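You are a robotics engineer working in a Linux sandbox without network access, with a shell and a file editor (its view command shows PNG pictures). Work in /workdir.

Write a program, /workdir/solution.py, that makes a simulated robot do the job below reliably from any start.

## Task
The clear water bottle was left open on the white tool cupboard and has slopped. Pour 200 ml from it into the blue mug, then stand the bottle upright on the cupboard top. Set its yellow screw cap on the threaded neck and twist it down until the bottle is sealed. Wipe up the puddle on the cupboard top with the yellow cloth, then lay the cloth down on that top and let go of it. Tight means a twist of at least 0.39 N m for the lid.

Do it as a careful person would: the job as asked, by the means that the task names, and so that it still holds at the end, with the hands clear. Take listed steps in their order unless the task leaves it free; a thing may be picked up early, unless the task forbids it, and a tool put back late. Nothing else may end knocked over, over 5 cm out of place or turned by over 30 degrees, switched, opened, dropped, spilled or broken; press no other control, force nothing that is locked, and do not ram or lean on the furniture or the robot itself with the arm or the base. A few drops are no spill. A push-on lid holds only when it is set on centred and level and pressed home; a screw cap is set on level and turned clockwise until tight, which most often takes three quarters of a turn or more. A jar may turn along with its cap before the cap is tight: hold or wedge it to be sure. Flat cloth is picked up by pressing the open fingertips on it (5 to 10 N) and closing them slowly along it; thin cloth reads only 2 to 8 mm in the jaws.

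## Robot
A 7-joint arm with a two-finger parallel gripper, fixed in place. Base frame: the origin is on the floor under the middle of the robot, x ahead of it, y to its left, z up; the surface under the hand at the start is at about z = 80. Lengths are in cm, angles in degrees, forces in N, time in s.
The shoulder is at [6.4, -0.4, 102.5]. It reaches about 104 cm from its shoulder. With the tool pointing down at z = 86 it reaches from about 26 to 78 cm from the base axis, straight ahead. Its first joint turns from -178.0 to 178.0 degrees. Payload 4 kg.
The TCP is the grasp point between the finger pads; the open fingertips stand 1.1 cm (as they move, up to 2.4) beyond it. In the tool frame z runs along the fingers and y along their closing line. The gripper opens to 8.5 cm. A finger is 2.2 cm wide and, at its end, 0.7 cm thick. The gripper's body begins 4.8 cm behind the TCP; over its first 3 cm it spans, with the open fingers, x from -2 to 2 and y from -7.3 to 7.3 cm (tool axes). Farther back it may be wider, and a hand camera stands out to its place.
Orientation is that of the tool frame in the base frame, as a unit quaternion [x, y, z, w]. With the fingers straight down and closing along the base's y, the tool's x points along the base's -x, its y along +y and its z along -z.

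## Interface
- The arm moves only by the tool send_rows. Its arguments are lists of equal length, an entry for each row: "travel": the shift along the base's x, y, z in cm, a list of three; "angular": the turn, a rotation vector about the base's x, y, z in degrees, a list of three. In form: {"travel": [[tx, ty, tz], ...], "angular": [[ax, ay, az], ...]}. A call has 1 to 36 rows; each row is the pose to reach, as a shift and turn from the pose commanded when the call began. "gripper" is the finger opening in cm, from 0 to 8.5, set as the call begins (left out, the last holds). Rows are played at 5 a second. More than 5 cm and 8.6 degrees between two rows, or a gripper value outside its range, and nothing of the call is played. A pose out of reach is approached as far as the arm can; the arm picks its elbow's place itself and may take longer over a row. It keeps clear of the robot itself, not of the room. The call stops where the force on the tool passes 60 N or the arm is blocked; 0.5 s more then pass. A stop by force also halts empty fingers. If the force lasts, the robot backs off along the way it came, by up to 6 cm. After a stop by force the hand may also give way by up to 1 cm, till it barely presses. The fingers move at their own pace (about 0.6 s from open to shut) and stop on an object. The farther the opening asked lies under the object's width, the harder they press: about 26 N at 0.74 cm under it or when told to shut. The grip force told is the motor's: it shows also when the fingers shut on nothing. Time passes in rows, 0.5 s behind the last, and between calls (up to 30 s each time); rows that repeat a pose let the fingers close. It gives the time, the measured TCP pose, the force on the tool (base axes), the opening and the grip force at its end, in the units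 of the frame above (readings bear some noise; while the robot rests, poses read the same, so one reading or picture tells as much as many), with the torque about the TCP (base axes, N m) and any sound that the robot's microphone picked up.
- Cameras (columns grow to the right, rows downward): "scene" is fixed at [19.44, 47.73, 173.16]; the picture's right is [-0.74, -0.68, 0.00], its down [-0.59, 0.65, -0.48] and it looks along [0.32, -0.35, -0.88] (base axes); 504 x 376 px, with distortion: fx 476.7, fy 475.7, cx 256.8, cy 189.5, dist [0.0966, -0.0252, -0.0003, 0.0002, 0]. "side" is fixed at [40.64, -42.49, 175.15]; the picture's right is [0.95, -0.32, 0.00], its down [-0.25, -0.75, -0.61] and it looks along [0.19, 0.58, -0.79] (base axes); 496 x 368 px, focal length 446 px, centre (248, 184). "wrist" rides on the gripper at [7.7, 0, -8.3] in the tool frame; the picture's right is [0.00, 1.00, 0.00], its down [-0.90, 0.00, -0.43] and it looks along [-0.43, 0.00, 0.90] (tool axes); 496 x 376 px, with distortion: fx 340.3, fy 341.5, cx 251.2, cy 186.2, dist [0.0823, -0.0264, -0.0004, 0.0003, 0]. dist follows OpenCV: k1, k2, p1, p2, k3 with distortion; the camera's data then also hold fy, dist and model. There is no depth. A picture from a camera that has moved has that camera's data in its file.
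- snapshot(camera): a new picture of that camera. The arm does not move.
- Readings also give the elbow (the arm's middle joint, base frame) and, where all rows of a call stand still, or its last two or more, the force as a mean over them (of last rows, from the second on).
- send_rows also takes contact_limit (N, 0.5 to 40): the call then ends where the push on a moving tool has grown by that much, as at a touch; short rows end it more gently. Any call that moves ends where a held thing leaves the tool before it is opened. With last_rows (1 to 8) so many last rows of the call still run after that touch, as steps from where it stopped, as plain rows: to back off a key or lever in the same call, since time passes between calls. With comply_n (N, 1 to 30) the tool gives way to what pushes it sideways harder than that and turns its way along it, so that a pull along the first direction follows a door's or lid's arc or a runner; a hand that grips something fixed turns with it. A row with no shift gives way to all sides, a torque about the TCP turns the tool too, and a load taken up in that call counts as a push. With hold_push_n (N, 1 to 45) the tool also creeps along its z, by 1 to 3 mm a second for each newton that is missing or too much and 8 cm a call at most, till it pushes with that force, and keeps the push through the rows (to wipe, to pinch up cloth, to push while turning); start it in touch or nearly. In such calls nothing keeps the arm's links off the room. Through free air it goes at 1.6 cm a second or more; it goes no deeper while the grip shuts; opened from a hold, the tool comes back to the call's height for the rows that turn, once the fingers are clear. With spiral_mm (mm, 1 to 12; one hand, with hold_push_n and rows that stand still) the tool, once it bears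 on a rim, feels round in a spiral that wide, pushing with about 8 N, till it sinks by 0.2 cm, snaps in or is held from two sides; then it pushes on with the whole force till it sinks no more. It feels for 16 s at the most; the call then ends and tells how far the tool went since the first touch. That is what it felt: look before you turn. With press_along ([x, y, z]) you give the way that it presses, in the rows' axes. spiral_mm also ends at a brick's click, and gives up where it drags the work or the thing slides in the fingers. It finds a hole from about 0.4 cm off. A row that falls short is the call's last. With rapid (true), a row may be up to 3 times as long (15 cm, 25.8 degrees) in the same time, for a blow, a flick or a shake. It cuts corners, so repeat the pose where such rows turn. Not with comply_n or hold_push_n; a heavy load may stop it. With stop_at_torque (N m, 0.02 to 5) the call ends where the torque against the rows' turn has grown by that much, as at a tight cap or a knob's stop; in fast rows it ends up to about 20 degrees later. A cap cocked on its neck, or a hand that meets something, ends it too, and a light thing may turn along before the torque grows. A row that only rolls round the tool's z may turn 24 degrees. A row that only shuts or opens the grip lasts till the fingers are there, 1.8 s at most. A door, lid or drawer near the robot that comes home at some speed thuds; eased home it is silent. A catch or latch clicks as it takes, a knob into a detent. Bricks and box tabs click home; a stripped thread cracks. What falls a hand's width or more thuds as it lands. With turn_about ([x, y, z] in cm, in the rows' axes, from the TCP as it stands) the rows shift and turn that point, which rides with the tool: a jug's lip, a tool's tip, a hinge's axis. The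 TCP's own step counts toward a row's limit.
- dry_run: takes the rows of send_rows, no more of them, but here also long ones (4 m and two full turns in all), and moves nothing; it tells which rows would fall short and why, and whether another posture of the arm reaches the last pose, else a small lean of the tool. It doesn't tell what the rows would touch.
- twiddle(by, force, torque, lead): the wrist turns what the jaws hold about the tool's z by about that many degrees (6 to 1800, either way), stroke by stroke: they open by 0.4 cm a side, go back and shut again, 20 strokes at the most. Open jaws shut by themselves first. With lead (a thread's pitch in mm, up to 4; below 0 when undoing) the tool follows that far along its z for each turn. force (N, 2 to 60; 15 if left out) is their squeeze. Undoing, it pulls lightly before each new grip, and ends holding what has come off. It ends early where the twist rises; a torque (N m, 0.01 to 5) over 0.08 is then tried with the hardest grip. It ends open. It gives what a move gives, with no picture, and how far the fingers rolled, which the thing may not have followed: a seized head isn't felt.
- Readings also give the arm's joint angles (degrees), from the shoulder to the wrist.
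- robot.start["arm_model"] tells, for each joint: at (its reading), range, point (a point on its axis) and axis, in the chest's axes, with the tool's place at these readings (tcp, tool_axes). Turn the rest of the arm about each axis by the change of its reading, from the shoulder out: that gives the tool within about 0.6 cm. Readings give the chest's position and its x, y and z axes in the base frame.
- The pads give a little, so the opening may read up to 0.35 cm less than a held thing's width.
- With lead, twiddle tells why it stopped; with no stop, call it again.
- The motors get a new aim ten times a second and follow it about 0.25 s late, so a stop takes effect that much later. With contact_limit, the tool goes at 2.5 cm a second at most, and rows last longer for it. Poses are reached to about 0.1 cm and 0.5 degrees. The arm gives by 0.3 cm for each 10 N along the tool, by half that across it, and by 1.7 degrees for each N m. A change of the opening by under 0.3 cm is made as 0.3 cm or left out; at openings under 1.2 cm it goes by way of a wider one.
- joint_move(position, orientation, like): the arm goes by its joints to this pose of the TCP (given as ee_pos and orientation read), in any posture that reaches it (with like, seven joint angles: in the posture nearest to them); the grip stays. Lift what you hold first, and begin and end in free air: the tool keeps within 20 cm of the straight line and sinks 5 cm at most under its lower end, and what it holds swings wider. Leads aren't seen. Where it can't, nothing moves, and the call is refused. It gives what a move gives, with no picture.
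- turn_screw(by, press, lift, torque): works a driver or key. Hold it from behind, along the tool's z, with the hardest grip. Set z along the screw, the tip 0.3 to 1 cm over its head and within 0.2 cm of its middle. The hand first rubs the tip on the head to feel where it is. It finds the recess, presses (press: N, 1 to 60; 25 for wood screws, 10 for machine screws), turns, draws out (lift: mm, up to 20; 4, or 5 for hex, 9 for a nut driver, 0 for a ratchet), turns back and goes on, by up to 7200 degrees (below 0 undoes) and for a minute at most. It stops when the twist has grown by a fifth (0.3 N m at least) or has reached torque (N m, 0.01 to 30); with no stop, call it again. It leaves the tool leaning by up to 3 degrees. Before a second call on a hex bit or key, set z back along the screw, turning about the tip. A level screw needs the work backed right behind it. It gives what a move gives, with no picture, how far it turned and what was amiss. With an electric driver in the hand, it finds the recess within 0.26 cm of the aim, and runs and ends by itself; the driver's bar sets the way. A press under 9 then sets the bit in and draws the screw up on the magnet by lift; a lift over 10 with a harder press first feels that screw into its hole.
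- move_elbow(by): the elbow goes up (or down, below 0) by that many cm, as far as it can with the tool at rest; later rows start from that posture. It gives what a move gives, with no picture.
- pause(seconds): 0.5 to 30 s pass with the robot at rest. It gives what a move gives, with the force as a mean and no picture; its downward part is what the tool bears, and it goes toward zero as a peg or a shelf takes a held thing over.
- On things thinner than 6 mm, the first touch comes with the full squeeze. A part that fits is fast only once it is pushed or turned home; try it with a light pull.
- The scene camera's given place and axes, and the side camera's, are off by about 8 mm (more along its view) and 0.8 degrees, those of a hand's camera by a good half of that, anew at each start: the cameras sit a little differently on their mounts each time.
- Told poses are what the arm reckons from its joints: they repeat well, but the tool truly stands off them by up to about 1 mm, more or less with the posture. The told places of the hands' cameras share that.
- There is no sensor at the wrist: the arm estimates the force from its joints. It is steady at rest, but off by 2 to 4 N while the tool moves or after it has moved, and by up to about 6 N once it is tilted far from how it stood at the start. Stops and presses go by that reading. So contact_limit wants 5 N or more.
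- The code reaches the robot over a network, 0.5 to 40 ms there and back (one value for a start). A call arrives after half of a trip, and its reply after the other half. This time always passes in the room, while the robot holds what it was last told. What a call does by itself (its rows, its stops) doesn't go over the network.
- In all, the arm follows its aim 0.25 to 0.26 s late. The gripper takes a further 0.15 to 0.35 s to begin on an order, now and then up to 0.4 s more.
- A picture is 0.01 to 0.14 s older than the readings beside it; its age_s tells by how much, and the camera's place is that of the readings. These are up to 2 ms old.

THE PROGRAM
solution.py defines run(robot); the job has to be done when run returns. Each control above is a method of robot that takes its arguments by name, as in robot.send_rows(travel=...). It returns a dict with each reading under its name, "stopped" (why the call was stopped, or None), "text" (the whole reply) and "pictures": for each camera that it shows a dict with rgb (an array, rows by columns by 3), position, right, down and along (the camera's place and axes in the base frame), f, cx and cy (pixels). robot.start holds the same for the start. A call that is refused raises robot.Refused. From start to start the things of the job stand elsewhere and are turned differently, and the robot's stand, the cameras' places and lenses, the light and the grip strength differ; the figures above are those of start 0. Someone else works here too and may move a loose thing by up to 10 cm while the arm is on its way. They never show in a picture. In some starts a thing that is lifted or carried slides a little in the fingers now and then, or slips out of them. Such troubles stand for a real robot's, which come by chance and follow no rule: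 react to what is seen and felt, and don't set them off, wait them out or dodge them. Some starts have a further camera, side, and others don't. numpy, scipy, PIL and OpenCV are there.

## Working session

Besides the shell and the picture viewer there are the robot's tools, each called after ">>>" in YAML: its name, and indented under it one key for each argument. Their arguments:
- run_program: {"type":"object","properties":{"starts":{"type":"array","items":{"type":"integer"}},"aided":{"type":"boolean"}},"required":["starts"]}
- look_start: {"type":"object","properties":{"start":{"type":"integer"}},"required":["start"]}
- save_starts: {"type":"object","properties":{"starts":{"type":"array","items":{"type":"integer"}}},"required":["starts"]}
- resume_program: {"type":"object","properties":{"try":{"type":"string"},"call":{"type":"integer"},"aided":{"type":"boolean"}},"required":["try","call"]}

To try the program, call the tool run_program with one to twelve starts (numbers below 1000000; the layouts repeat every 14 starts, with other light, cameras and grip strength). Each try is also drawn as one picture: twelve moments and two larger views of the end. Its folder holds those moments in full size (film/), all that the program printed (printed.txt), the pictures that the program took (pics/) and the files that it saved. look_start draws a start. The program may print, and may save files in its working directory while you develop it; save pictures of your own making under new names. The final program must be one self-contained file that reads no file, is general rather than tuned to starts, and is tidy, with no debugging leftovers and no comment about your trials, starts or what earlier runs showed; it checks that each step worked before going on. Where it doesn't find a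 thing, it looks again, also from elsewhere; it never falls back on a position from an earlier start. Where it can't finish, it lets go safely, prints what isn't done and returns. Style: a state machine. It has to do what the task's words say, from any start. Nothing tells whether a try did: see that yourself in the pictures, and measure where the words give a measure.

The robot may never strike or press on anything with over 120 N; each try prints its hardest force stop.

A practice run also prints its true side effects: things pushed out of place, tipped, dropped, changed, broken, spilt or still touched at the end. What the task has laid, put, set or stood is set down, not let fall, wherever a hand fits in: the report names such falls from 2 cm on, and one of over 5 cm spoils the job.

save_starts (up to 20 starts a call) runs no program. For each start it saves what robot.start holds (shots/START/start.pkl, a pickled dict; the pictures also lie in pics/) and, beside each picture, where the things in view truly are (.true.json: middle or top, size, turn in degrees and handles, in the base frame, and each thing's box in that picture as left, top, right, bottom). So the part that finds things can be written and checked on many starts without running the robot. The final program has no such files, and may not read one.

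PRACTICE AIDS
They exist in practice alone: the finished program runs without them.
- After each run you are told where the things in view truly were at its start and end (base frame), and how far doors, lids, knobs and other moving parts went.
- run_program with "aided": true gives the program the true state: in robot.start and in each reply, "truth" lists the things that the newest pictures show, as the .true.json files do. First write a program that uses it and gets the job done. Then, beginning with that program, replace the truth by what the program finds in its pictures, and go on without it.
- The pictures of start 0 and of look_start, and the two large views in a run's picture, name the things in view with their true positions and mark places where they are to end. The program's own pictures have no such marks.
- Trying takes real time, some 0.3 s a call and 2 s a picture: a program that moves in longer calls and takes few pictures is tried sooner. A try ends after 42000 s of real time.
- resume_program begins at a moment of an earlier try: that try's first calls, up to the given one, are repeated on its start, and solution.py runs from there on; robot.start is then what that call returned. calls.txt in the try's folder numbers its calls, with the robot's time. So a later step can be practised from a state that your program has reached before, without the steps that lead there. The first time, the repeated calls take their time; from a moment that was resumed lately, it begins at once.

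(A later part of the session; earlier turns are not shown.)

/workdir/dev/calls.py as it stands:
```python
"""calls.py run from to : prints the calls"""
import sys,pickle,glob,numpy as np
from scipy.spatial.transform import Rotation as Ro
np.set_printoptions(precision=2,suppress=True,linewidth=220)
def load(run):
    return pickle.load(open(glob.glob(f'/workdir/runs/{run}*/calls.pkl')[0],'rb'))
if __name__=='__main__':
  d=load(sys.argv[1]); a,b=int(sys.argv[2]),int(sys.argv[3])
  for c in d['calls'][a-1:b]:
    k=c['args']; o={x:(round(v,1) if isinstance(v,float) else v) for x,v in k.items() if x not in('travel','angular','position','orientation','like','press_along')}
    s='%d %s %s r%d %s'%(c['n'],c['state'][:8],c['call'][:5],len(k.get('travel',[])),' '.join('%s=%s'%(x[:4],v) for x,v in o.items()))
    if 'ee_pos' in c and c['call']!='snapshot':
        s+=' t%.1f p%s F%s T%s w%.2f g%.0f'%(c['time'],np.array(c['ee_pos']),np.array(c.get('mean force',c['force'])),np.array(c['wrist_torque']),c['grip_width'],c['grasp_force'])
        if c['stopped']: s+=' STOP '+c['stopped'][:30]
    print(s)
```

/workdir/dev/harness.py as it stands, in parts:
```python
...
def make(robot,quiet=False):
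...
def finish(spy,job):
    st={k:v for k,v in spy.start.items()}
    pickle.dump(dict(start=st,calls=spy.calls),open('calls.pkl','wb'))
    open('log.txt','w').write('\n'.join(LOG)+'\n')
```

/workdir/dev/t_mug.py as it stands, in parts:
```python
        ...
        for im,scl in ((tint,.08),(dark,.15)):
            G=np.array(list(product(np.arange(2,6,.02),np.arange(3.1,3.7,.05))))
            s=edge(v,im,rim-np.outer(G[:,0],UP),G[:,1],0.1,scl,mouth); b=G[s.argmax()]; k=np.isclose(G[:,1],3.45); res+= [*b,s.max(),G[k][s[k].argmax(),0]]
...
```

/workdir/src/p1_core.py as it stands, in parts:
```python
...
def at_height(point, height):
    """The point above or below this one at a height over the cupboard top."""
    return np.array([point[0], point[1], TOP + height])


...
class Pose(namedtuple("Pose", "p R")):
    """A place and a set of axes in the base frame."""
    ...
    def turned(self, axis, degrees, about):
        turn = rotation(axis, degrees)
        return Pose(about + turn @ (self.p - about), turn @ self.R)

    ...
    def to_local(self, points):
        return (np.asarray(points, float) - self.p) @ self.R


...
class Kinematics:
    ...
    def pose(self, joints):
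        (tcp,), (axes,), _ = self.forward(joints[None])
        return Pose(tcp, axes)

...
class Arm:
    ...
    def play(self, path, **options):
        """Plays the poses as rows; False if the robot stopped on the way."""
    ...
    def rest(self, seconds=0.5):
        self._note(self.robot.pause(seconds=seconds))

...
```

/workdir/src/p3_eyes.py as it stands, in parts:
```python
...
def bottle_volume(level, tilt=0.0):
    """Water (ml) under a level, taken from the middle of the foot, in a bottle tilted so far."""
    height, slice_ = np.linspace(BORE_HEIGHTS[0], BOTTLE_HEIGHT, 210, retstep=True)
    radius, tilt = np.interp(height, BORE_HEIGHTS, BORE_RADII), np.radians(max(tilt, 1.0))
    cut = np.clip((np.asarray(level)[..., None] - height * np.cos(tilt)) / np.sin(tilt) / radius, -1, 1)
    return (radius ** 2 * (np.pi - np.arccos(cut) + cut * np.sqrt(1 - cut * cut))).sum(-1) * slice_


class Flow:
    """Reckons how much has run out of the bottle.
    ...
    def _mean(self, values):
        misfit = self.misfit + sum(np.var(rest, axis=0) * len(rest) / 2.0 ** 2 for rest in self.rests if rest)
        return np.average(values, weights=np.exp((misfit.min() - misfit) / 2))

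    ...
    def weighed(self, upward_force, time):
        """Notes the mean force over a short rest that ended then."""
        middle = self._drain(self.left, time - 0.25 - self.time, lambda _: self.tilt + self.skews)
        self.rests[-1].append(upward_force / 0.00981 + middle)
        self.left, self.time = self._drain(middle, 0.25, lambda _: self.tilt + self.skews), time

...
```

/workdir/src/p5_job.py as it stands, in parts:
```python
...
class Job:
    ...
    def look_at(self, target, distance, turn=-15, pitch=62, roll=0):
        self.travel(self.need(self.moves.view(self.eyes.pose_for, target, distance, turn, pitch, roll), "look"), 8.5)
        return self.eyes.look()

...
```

View /workdir/view/a.png

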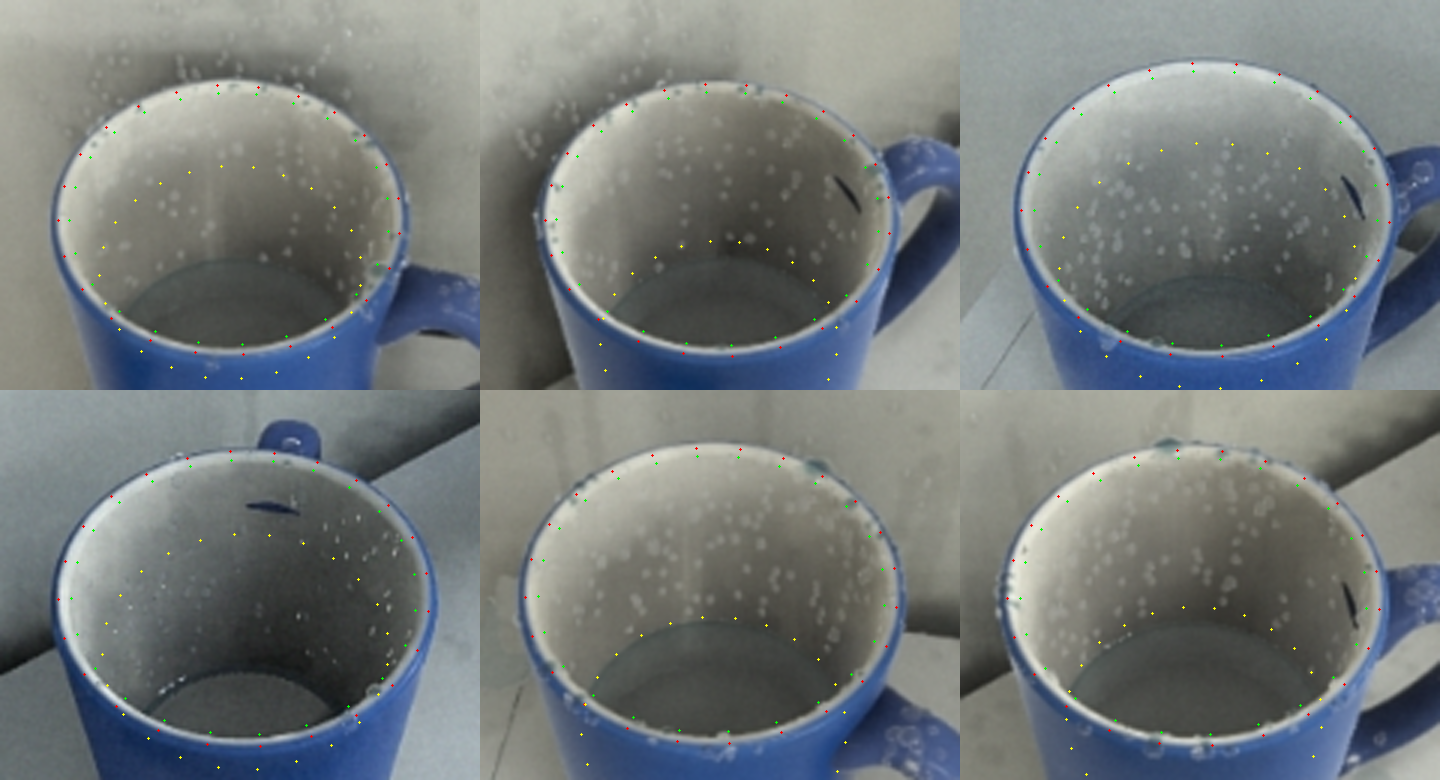

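```bash
cd /workdir; python3 - <<'E'
import sys; sys.path[:0]=['dev','src']
from calls import load
d=load('034_start0')
print(d['start'].keys())
for t in d['start']['truth']: print(t)
E
cat runs/034_start1/log.txt; python3 dev/calls.py 034_start1 18 50
```

```text
dict_keys(['stopped', 'text', 'time', 'ee_pos', 'orientation', 'force', 'wrist_torque', 'grip_width', 'grasp_force', 'joint angles', 'elbow', 'chest position', 'chest axes', 'truth', 'pictures', 'arm_model'])
{'name': 'water bottle', 'centre': [65.1, 31.9, 90.6], 'size': [6.4, 6.4, 21.3], 'yaw': 70.0, 'tilt': 0, 'foot_top_z': [80.0, 101.3]}
{'name': 'mug', 'centre': [52.3, 46.0, 84.7], 'size': [11.6, 7.8, 9.5], 'yaw': -53.0, 'tilt': 0, 'foot_top_z': [80.0, 89.5], 'handles': [[55.5, 41.7, 85.5]]}
{'name': 'tool cupboard top', 'top': [64.8, 11.0, 80.0], 'size': [79.0, 39.0], 'yaw': -45.0}
{'name': 'microfibre cloth', 'centre': [42.5, 23.0, 80.3], 'corners': [[42.4, 7.2, 80.3], [58.9, 22.7, 80.5], [43.4, 38.9, 80.3], [27.0, 23.4, 80.4]], 'top_z': 80.5, 'own_corners': [[58.9, 22.7, 80.5], [43.4, 38.9, 80.3], [27.0, 23.4, 80.4], [42.4, 7.2, 80.3]], 'lies_open': 1.0}
survey #1-11 t=24 cpu=3 | cap 0.29 mug 0.15 bottle 0.25 tape 0.29
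take_bottle #12-19 t=42 cpu=1 | cap 0.22 mug 0.12 tape 0.15
pour #20-41 t=72 cpu=1 | cap 0.22 mug 0.12 tape 0.15
stand_bottle #42-46 t=82 cpu=0 | cap 0.22 mug 0.12 tape 0.15 bottle 0.21
check_mug #47-54 t=104 cpu=1 | cap 0.18 mug 0.11 tape 0.08 bottle 0.09
18 take_bot snaps r0 came=wrist
19 take_bot send_ r7  t41.8 p[60.24 30.71 91.22] F[-1.1  1.7 -4.9] T[-0.09 -0.28 -0.39] w5.64 g19
20 pour send_ r9  t44.3 p[49.63 29.84 91.25] F[-0.1 -1.2 -3.5] T[0.12 0.   0.06] w5.64 g19
21 pour snaps r0 came=wrist
22 pour send_ r24  t50.0 p[49.66 29.14 91.28] F[-1.7  1.5 -3.6] T[ 0.12 -0.13 -0.23] w5.64 g19
23 pour snaps r0 came=scene
24 pour snaps r0 came=side
25 pour send_ r8  t52.3 p[49.67 29.84 91.44] F[ 0.1  1.5 -4.4] T[ 0.13 -0.12 -0.38] w5.68 g20
26 pour pause r0 seco=0.5 t53.3 p[49.66 29.85 91.45] F[ 0.2   1.51 -4.34] T[ 0.12 -0.1  -0.43] w5.68 g20
27 pour pause r0 seco=0.5 t54.3 p[49.66 29.85 91.45] F[ 0.21  1.5  -4.29] T[ 0.12 -0.13 -0.4 ] w5.68 g19
28 pour pause r0 seco=0.5 t55.3 p[49.66 29.85 91.45] F[ 0.16  1.5  -4.21] T[ 0.11 -0.13 -0.4 ] w5.68 g20
29 pour pause r0 seco=0.5 t56.4 p[49.66 29.85 91.45] F[ 0.2   1.51 -4.19] T[ 0.15 -0.1  -0.37] w5.68 g20
30 pour pause r0 seco=0.5 t57.4 p[49.66 29.85 91.45] F[ 0.19  1.51 -4.13] T[ 0.13 -0.1  -0.37] w5.68 g20
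31 pour pause r0 seco=0.5 t58.4 p[49.66 29.84 91.45] F[ 0.13  1.51 -4.08] T[ 0.12 -0.1  -0.41] w5.68 g19
32 pour pause r0 seco=0.5 t59.4 p[49.66 29.85 91.45] F[ 0.14  1.54 -4.05] T[ 0.13 -0.11 -0.38] w5.68 g20
33 pour pause r0 seco=0.5 t60.5 p[49.66 29.85 91.45] F[ 0.11  1.53 -4.06] T[ 0.13 -0.11 -0.4 ] w5.68 g19
34 pour pause r0 seco=0.5 t61.5 p[49.66 29.85 91.45] F[ 0.11  1.5  -4.02] T[ 0.13 -0.13 -0.38] w5.68 g19
35 pour pause r0 seco=0.5 t62.5 p[49.66 29.85 91.45] F[ 0.12  1.49 -4.02] T[ 0.14 -0.11 -0.38] w5.68 g20
36 pour pause r0 seco=0.5 t63.5 p[49.66 29.85 91.45] F[ 0.12  1.48 -4.  ] T[ 0.14 -0.12 -0.37] w5.68 g19
37 pour pause r0 seco=0.5 t64.5 p[49.66 29.85 91.45] F[ 0.14  1.46 -3.99] T[ 0.12 -0.13 -0.39] w5.68 g19
38 pour pause r0 seco=0.5 t65.6 p[49.66 29.85 91.45] F[ 0.16  1.45 -3.96] T[ 0.13 -0.13 -0.38] w5.68 g20
39 pour pause r0 seco=0.5 t66.6 p[49.66 29.85 91.45] F[ 0.16  1.47 -3.95] T[ 0.12 -0.09 -0.4 ] w5.68 g20
40 pour send_ r3  t67.7 p[49.66 29.99 90.74] F[-1.   1.7 -3.5] T[ 0.07 -0.01 -0.25] w5.68 g19
41 pour send_ r18  t71.9 p[49.67 29.73 91.29] F[-2.   0.3 -4.1] T[ 0.03 -0.3  -0.14] w5.64 g19
42 stand_bo send_ r8  t74.5 p[59.04 29.21 91.32] F[-2.5  1.9 -2.6] T[-0.01 -0.02 -0.35] w5.64 g18
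43 stand_bo send_ r9 cont=6.0 t77.0 p[59.02 29.28 89.68] F[-1.9  0.3  0.6] T[ 0.05 -0.11 -0.04] w5.64 g19 STOP stopped in row 9: the force on
44 stand_bo send_ r4 grip=8.5 t78.7 p[59.07 29.25 89.68] F[-1.99  0.77  1.05] T[-0.05 -0.09 -0.15] w8.53 g0
45 stand_bo send_ r14  t82.0 p[ 49.94  29.27 101.46] F[-1.3  0.2 -1.1] T[-0.01 -0.29 -0.06] w8.53 g0
46 stand_bo snaps r0 came=wrist
47 check_mu joint r0  t83.5 p[ 52.33  24.95 106.93] F[-0.1  0.   1. ] T[ 0.    0.12 -0.17] w8.53 g0
48 check_mu joint r0  t88.0 p[ 54.21  39.41 104.56] F[-2.4 -1.5 -0.2] T[-0.1  -0.26 -0.12] w8.53 g0
49 check_mu joint r0  t92.4 p[43.   30.54 89.99] F[-0.4 -1.4  0.5] T[-0.01 -0.06 -0.05] w8.53 g0
50 check_mu joint r0  t93.3 p[46.84 31.34 95.43] F[-2.9 -0.7 -1.2] T[ 0.05 -0.5  -0.39] w8.53 g0
```

```bash
cd /workdir; sed -i 's/np.arange(2,6,.02)/np.arange(D0,D1,.02)/; s/^ims=\[\]/import os; D0,D1=map(float,os.environ.get("D","2 6").split())\nims=[]/' dev/t_mug.py; D="5.3 8.8" python3 dev/t_mug.py 034_start0 034_start1 034_start2
cat > dev/t_flow.py <<'E'
import sys,pickle; sys.path[:0]=['/workdir/dev','/workdir/src']
from p5_job import *
np.set_printoptions(precision=2,suppress=True,linewidth=200)
recs=[pickle.load(open(f'/workdir/runs/034_start{s}/rec.pkl','rb')) for s in range(3)]
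def rate(left,tilt,C,rl=1.08):
    heads=np.linspace(0,8,401); across,strip=np.linspace(0,2*rl,80,retstep=True); w=2*np.sqrt(np.maximum(across*(2*rl-across),0))
    s,c=np.sin(np.radians(tilt)),np.cos(np.radians(tilt))
    held=bottle_volume(BOTTLE_HEIGHT*c-rl*s+heads,tilt); q=C*np.sqrt(2*981*np.maximum(heads[:,None]-across*s,0))@w*strip
    return held,q
def sim(rec,fill,C,skew):
    rows,r=rec; r=np.array(r); T=r[2,1]+skew; t0=r[1,0]-0.5+0.25; left=fill
    t=t0-rows*0.2
    while t<t0-1e-6:
        tl=np.interp(t+.02,[t0-rows*0.2,t0],[r[0,1]+skew,T]); held,q=rate(left,max(tl,30),C); left-=0.04*np.interp(left,held,q); t+=0.04
    held,q=rate(left,T,C); ts=[t0]; L=[left]
    while ts[-1]<r[-1,0]+0.7: L.append(L[-1]-0.02*np.interp(L[-1],held,q)); ts.append(ts[-1]+0.02)
    return np.interp(r[2:,0]-0.25,ts,L),fill-L[-1],held[0]
for rec in recs:
  F=np.array(rec[1])[2:,2]/0.00981
  for C in (0.45,0.62,0.8):
    def res(x):
        e=sim(rec,x[0],C,0)[0]+F; return e-e.mean()
    f=least_squares(res,[340.],diff_step=1e-3); print(C,'fill %.0f rms %.2f poured %.0f rest %.0f'%(f.x[0],np.std(f.fun),*sim(rec,f.x[0],C,0)[1:]),f.fun)
E
python3 dev/t_flow.py
```

```text
034_start0 rim h 8.83 sc 0.49 [5.86 3.2  0.15 6.22 5.32 3.2  0.15 6.2 ]
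034_start0 rim h 8.93 sc 0.50 [5.76 3.15 0.14 6.26 5.3  3.2  0.17 5.58]
034_start1 rim h 9.85 sc 0.58 [7.22 3.15 0.14 7.74 6.52 3.1  0.14 7.64]
034_start1 rim h 9.87 sc 0.67 [7.28 3.2  0.17 7.68 7.02 3.1  0.21 6.94]
034_start2 rim h 10.08 sc 0.51 [5.4  3.2  0.19 5.8  5.48 3.3  0.22 5.76]
034_start2 rim h 10.07 sc 0.52 [5.48 3.25 0.16 5.82 5.3  3.4  0.17 5.3 ]
0.45 fill 315 rms 1.94 poured 89 rest 201 [-4.    1.65  4.65  1.12  1.07 -0.33 -0.35  0.28 -0.89 -1.36  0.54 -2.56 -0.18  0.36]
0.62 fill 317 rms 1.48 poured 98 rest 201 [-1.78  1.39  3.43 -0.37 -0.32 -1.43 -1.13 -0.15 -0.93 -1.07  1.14 -1.64  1.03  1.82]
0.8 fill 323 rms 1.64 poured 107 rest 201 [-0.06  0.76  2.1  -1.75 -1.48 -2.28 -1.64 -0.37 -0.83 -0.68  1.77 -0.78  2.12  3.13]
0.45 fill 392 rms 1.46 poured 55 rest 320 [ 1.99 -1.65  0.15 -3.1  -0.75  1.27  1.78 -1.59  0.66 -0.92 -0.26 -0.45  1.41  1.46]
0.62 fill 392 rms 1.84 poured 59 rest 320 [ 2.84 -2.01 -0.62 -3.93 -1.49  0.7   1.39 -1.75  0.71 -0.69  0.14  0.12  2.18  2.41]
0.8 fill 394 rms 2.26 poured 63 rest 320 [ 3.44 -2.51 -1.4  -4.69 -2.12  0.25  1.14 -1.83  0.79 -0.42  0.59  0.7   2.88  3.19]
0.45 fill 332 rms 2.76 poured 103 rest 204 [-5.02  0.59  3.65  3.77  4.84  2.21  1.62 -0.24 -1.48 -2.27 -1.65 -1.92 -1.73 -2.37]
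0.62 fill 336 rms 1.55 poured 113 rest 204 [-2.17  0.22  2.12  1.99  3.22  0.91  0.73 -0.72 -1.54 -1.93 -0.95 -0.85 -0.35 -0.68]
0.8 fill 345 rms 0.88 poured 125 rest 204 [-0.03 -0.64  0.48  0.35  1.87 -0.06  0.15 -0.92 -1.41 -1.47 -0.2   0.17  0.91  0.81]
```

```bash
cd /workdir; cat > dev/exp_pour.py <<'E'
from harness import *
def run(robot):
    spy,job=make(robot); arm=job.arm
    Flow.safe_tilt=lambda s:72.0
    job.eyes.water_in_hand=lambda:None
    def meter(flow,pose_at,tilt):
        up=pose_at(0).R.T@UP; T=lambda: np.degrees(np.arccos((arm.pose.R@up)[2]))
        flow.time,flow.tilt=arm.time,T(); rec=[(0,arm.time,T(),arm.force[2])]
        def turn(ts):
            arm.play([pose_at(a) for a in ts]); flow.turned(len(ts),T(),arm.time); rec.append((len(ts),arm.time,T(),arm.force[2])); return ts[-1]
        while flow.poured<197 and tilt<100:
            tilt=turn([tilt+(3 if flow.poured<5 else 2)])
            for i in range(5):
                arm.rest(); flow.weighed(arm.force[2],arm.time); rec.append((0,arm.time,T(),arm.force[2]))
                if flow.poured>197 or (i==2 and rec[-1][3]-rec[-3][3]<0.025): break
        tilt=turn([tilt-5*i for i in range(1,5)])
        pickle.dump(rec,open('rec.pkl','wb')); print('poured',flow.poured,'first',flow._mean(flow.first),tilt+20)
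        return tilt
    job.meter_out=meter
    def check():
        spy.state='check_mug'
        for turn,pitch in ((10,54),(-35,54),(-10,66)): job.look_at(at_height(job.room.places['mug'],7),24,turn,pitch)
    check.__name__='check_mug'; job.check_mug=check
    try: job.run()
    finally: finish(spy,job)
E
```

```text
(no output)
```

>>> run_program:
  starts: [3,4,5]
  aided: true

```text
start 3: the program ran to its end; ended at 135 s after 82 calls; force stops 0; side effects: cleaning cloth was laid on the spill, not wiped over it; picture: runs/035_start3/film.png
truly, at the start (base frame, cm): water bottle middle [60.6, 31.2, 90.6], turned -95.0 degrees; mug middle [47.4, 46.4, 84.7], turned -9.0 degrees; tool cupboard top top [61.2, 14.6, 80.0], turned -45.0 degrees; microfibre cloth middle [39.0, 26.5, 80.3], its own corners [[55.3, 26.3, 80.5], [39.9, 42.5, 80.3], [23.4, 26.9, 80.4], [38.9, 10.7, 80.3]], 100% lying open; top left parts cabinet drawer middle [69.0, 21.7, 103.4], slid to 0.0 (shut 0.0, open 12.5); top second parts cabinet drawer middle [75.9, 14.8, 103.4], slid to 0.0 (shut 0.0, open 12.5); lid middle [55.2, 14.1, 80.6], turned 135.0 degrees; nut middle [68.2, 19.2, 91.3], turned -110.0 degrees; middle left parts cabinet drawer middle [69.0, 21.7, 93.7], slid to 0.0 (shut 0.0, open 12.5)
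truly, at the end (base frame, cm): water bottle middle [56.0, 33.7, 90.8], turned -104.0 degrees; mug middle [47.4, 46.4, 84.7], turned -9.0 degrees; tool cupboard top top [61.2, 14.6, 80.0], turned -45.0 degrees; microfibre cloth middle [39.9, 29.0, 80.3], its own corners [[55.9, 31.1, 80.1], [38.4, 44.9, 80.3], [24.5, 27.1, 80.4], [42.2, 13.4, 80.3]], 100% lying open; lid middle [55.2, 14.1, 80.6], turned 135.0 degrees; middle left parts cabinet drawer middle [69.0, 21.7, 93.7], slid to 0.0 (shut 0.0, open 12.5); top left parts cabinet drawer middle [69.0, 21.7, 103.4], slid to 0.0 (shut 0.0, open 12.5); bottom left parts cabinet drawer middle [69.0, 21.7, 84.0], slid to 0.0 (shut 0.0, open 12.5)
truly, parts that move: top left parts cabinet drawer slides from 0 (shut) to 125 (open) mm: 0 at the start, 0 to 0 on the way, 0 at the end; top second parts cabinet drawer slides from 0 (shut) to 125 (open) mm: 0 at the start, 0 to 0 on the way, 0 at the end; middle left parts cabinet drawer slides from 0 (shut) to 125 (open) mm: 0 at the start, 0 to 0 on the way, 0 at the end; middle second parts cabinet drawer slides from 0 (shut) to 125 (open) mm: 0 at the start, 0 to 0 on the way, 0 at the end; top third parts cabinet drawer slides from 0 (shut) to 125 (open) mm: 0 at the start, 0 to 0 on the way, 0 at the end; bottom left parts cabinet drawer slides from 0 (shut) to 125 (open) mm: 0 at the start, 0 to 0 on the way, 0 at the end; middle third parts cabinet drawer slides from 0 (shut) to 125 (open) mm: 0 at the start, 0 to 0 on the way, 0 at the end; bottom second parts cabinet drawer slides from 0 (shut) to 125 (open) mm: 0 at the start, 0 to 0 on the way, 0 at the end
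poured 199.45277737955274 first 366.73040620517673 89.0
Not done: pour the water, stand the bottle up, seal the bottle, wipe up the puddle, lay the cloth down.

start 4: the program ran to its end; ended at 133 s after 84 calls; force stops 0; side effects: none; picture: runs/035_start4/film.png
truly, at the start (base frame, cm): water bottle middle [57.6, 32.0, 90.6], turned 70.0 degrees; mug middle [44.0, 38.8, 84.7], turned 140.0 degrees; tool cupboard top top [61.2, 7.5, 80.0], turned -45.0 degrees; microfibre cloth middle [39.0, 19.4, 80.3], its own corners [[55.3, 19.2, 80.5], [39.9, 35.4, 80.3], [23.4, 19.9, 80.4], [38.9, 3.7, 80.3]], 100% lying open; top left parts cabinet drawer middle [69.0, 14.6, 103.4], slid to 0.0 (shut 0.0, open 12.5); middle left parts cabinet drawer middle [69.0, 14.6, 93.7], slid to 0.0 (shut 0.0, open 12.5); nut middle [68.2, 12.1, 91.3], turned -110.0 degrees; lid middle [55.2, 7.1, 80.6], turned 135.0 degrees; top second parts cabinet drawer middle [75.9, 7.8, 103.4], slid to 0.0 (shut 0.0, open 12.5); bottom left parts cabinet drawer middle [69.0, 14.6, 84.0], slid to 0.0 (shut 0.0, open 12.5)
truly, at the end (base frame, cm): water bottle middle [52.9, 28.8, 90.6], turned 86.0 degrees; mug middle [44.0, 38.8, 84.7], turned 140.0 degrees; tool cupboard top top [61.2, 7.5, 80.0], turned -45.0 degrees; microfibre cloth middle [39.0, 19.4, 80.3], its own corners [[55.3, 19.2, 80.5], [39.9, 35.4, 80.3], [23.4, 19.9, 80.4], [38.9, 3.7, 80.3]], 100% lying open; lid middle [55.2, 7.1, 80.6], turned 135.0 degrees; middle left parts cabinet drawer middle [69.0, 14.6, 93.7], slid to 0.0 (shut 0.0, open 12.5); top left parts cabinet drawer middle [69.0, 14.6, 103.4], slid to 0.0 (shut 0.0, open 12.5); nut middle [68.2, 12.1, 91.3], turned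 -110.0 degrees; bottom left parts cabinet drawer middle [69.0, 14.6, 84.0], slid to 0.0 (shut 0.0, open 12.5); nut middle [70.4, 17.7, 81.6], turned -135.0 degrees; nut middle [68.2, 12.1, 81.6], turned -110.0 degrees
truly, parts that move: top left parts cabinet drawer slides from 0 (shut) to 125 (open) mm: 0 at the start, 0 to 0 on the way, 0 at the end; middle left parts cabinet drawer slides from 0 (shut) to 125 (open) mm: 0 at the start, 0 to 0 on the way, 0 at the end; top second parts cabinet drawer slides from 0 (shut) to 125 (open) mm: 0 at the start, 0 to 0 on the way, 0 at the end; bottom left parts cabinet drawer slides from 0 (shut) to 125 (open) mm: 0 at the start, 0 to 0 on the way, 0 at the end; middle second parts cabinet drawer slides from 0 (shut) to 125 (open) mm: 0 at the start, 0 to 0 on the way, 0 at the end; top third parts cabinet drawer slides from 0 (shut) to 125 (open) mm: 0 at the start, 0 to 0 on the way, 0 at the end; middle third parts cabinet drawer slides from 0 (shut) to 125 (open) mm: 0 at the start, 0 to 0 on the way, 0 at the end; bottom second parts cabinet drawer slides from 0 (shut) to 125 (open) mm: 0 at the start, 0 to 0 on the way, 0 at the end
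poured 202.90079829362242 first 341.50635653805705 91.0
Not done: pour the water, stand the bottle up, seal the bottle, wipe up the puddle, lay the cloth down.

start 5: the program ran to its end; ended at 130 s after 86 calls; force stops 0; side effects: none; picture: runs/035_start5/film.png
truly, at the start (base frame, cm): water bottle middle [59.0, 33.6, 90.6], turned 63.0 degrees; mug middle [51.3, 46.3, 84.7], turned -18.0 degrees; tool cupboard top top [64.8, 11.0, 80.0], turned -45.0 degrees; microfibre cloth middle [42.5, 23.0, 80.3], its own corners [[58.9, 22.7, 80.5], [43.4, 38.9, 80.3], [27.0, 23.4, 80.4], [42.4, 7.2, 80.3]], 100% lying open
truly, at the end (base frame, cm): water bottle middle [59.1, 29.5, 90.6], turned 62.0 degrees; mug middle [51.3, 46.3, 84.7], turned -18.0 degrees; tool cupboard top top [64.8, 11.0, 80.0], turned -45.0 degrees; microfibre cloth middle [42.5, 23.0, 80.3], its own corners [[58.9, 22.7, 80.5], [43.4, 38.9, 80.3], [27.0, 23.4, 80.4], [42.4, 7.2, 80.3]], 100% lying open; middle left parts cabinet drawer middle [72.5, 18.2, 93.7], slid to 0.0 (shut 0.0, open 12.5); lid middle [58.7, 10.6, 80.6], turned 135.0 degrees; top left parts cabinet drawer middle [72.5, 18.2, 103.4], slid to 0.0 (shut 0.0, open 12.5); nut middle [71.7, 15.6, 91.3], turned -110.0 degrees; bottom left parts cabinet drawer middle [72.5, 18.2, 84.0], slid to 0.0 (shut 0.0, open 12.5); nut middle [71.7, 15.6, 81.6], turned -110.0 degrees
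truly, parts that move: top left parts cabinet drawer slides from 0 (shut) to 125 (open) mm: 0 at the start, 0 to 0 on the way, 0 at the end; middle left parts cabinet drawer slides from 0 (shut) to 125 (open) mm: 0 at the start, 0 to 0 on the way, 0 at the end; top second parts cabinet drawer slides from 0 (shut) to 125 (open) mm: 0 at the start, 0 to 0 on the way, 0 at the end; middle second parts cabinet drawer slides from 0 (shut) to 125 (open) mm: 0 at the start, 0 to 0 on the way, 0 at the end; top third parts cabinet drawer slides from 0 (shut) to 125 (open) mm: 0 at the start, 0 to 0 on the way, 0 at the end; bottom left parts cabinet drawer slides from 0 (shut) to 125 (open) mm: 0 at the start, 0 to 0 on the way, 0 at the end; middle third parts cabinet drawer slides from 0 (shut) to 125 (open) mm: 0 at the start, 0 to 0 on the way, 0 at the end; top right parts cabinet drawer slides from 0 (shut) to 125 (open) mm: 0 at the start, 0 to 0 on the way, 0 at the end
poured 203.42426195347477 first 334.7691950696125 91.0
Not done: pour the water, stand the bottle up, seal the bottle, wipe up the puddle, lay the cloth down.
```

```bash
cd /workdir; cat runs/035_start3/log.txt; python3 - <<'E'
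import sys; sys.path[:0]=['dev','src']
from calls import *
d=load('035_start3'); last=None
for c in d['calls']:
    t=c['truth'].get('microfibre cloth')
    if t and t['centre']!=last: print(c['n'],c['state'],c['call'],c.get('time'),t['centre'],t['own_corners'][0]); last=t['centre']
E
```

```text
survey #1-18 t=42 cpu=5 | cap 0.13 mug 0.51 tape 0.19 bottle 0.31
take_bottle #19-25 t=60 cpu=0 | cap 0.09 mug 0.50 tape 0.10
pour #26-67 t=108 cpu=1 | cap 0.09 mug 0.50 tape 0.10
stand_bottle #68-74 t=119 cpu=0 | cap 0.09 mug 0.50 tape 0.10 bottle 0.74
1 survey joint_move 9.5 [39.0, 26.5, 80.3] [55.3, 26.3, 80.5]
26 pour send_rows 62.1 [38.5, 26.5, 80.5] [53.0, 28.4, 80.5]
27 pour send_rows 67.4 [38.6, 26.4, 80.5] [53.3, 28.0, 80.5]
67 pour send_rows 107.5 [39.9, 29.0, 80.3] [56.0, 31.3, 80.5]
```

View /workdir/runs/035_start3/film.png

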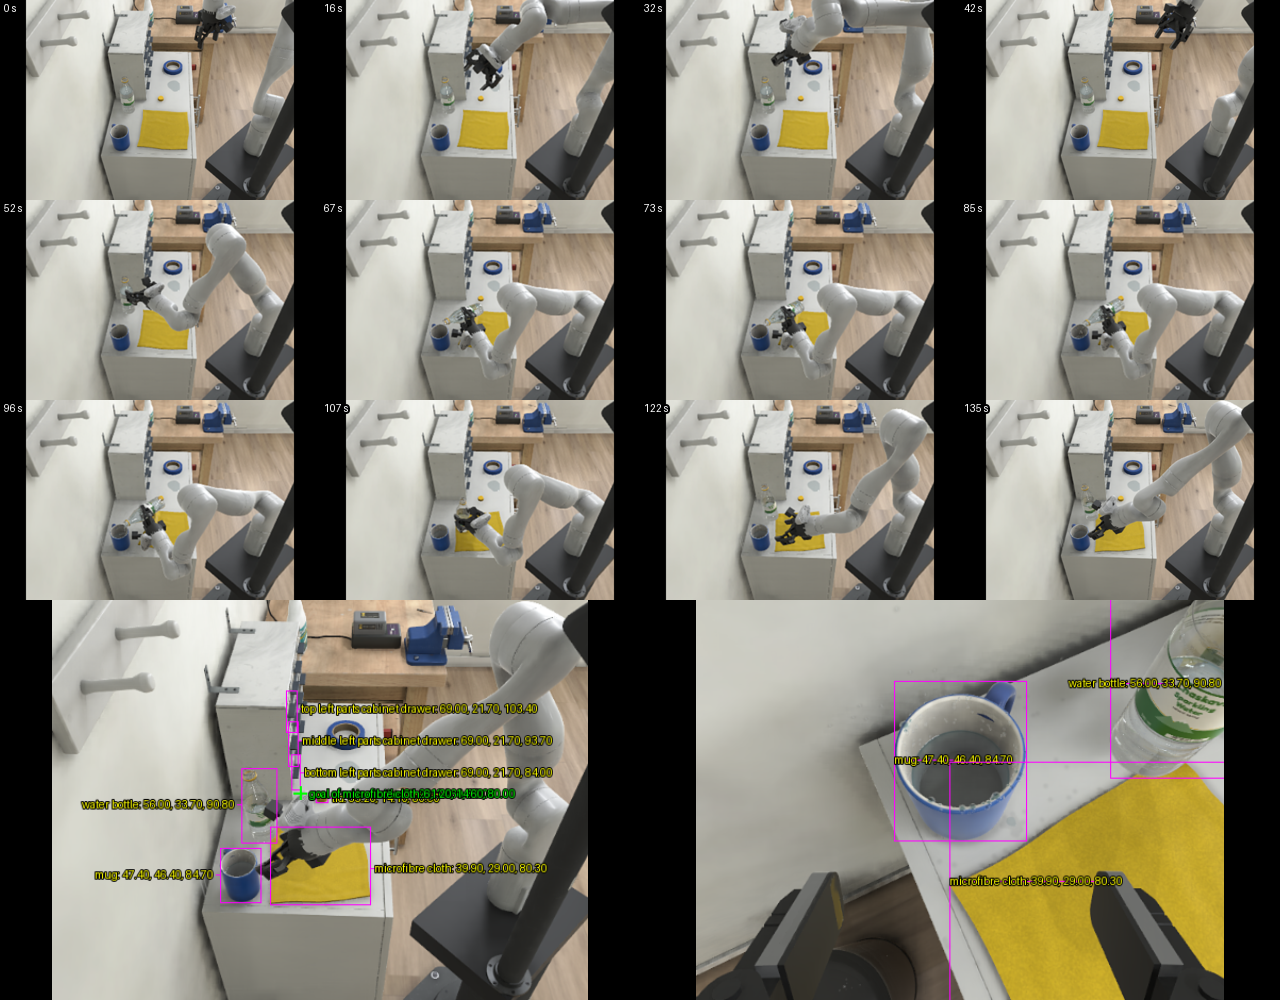

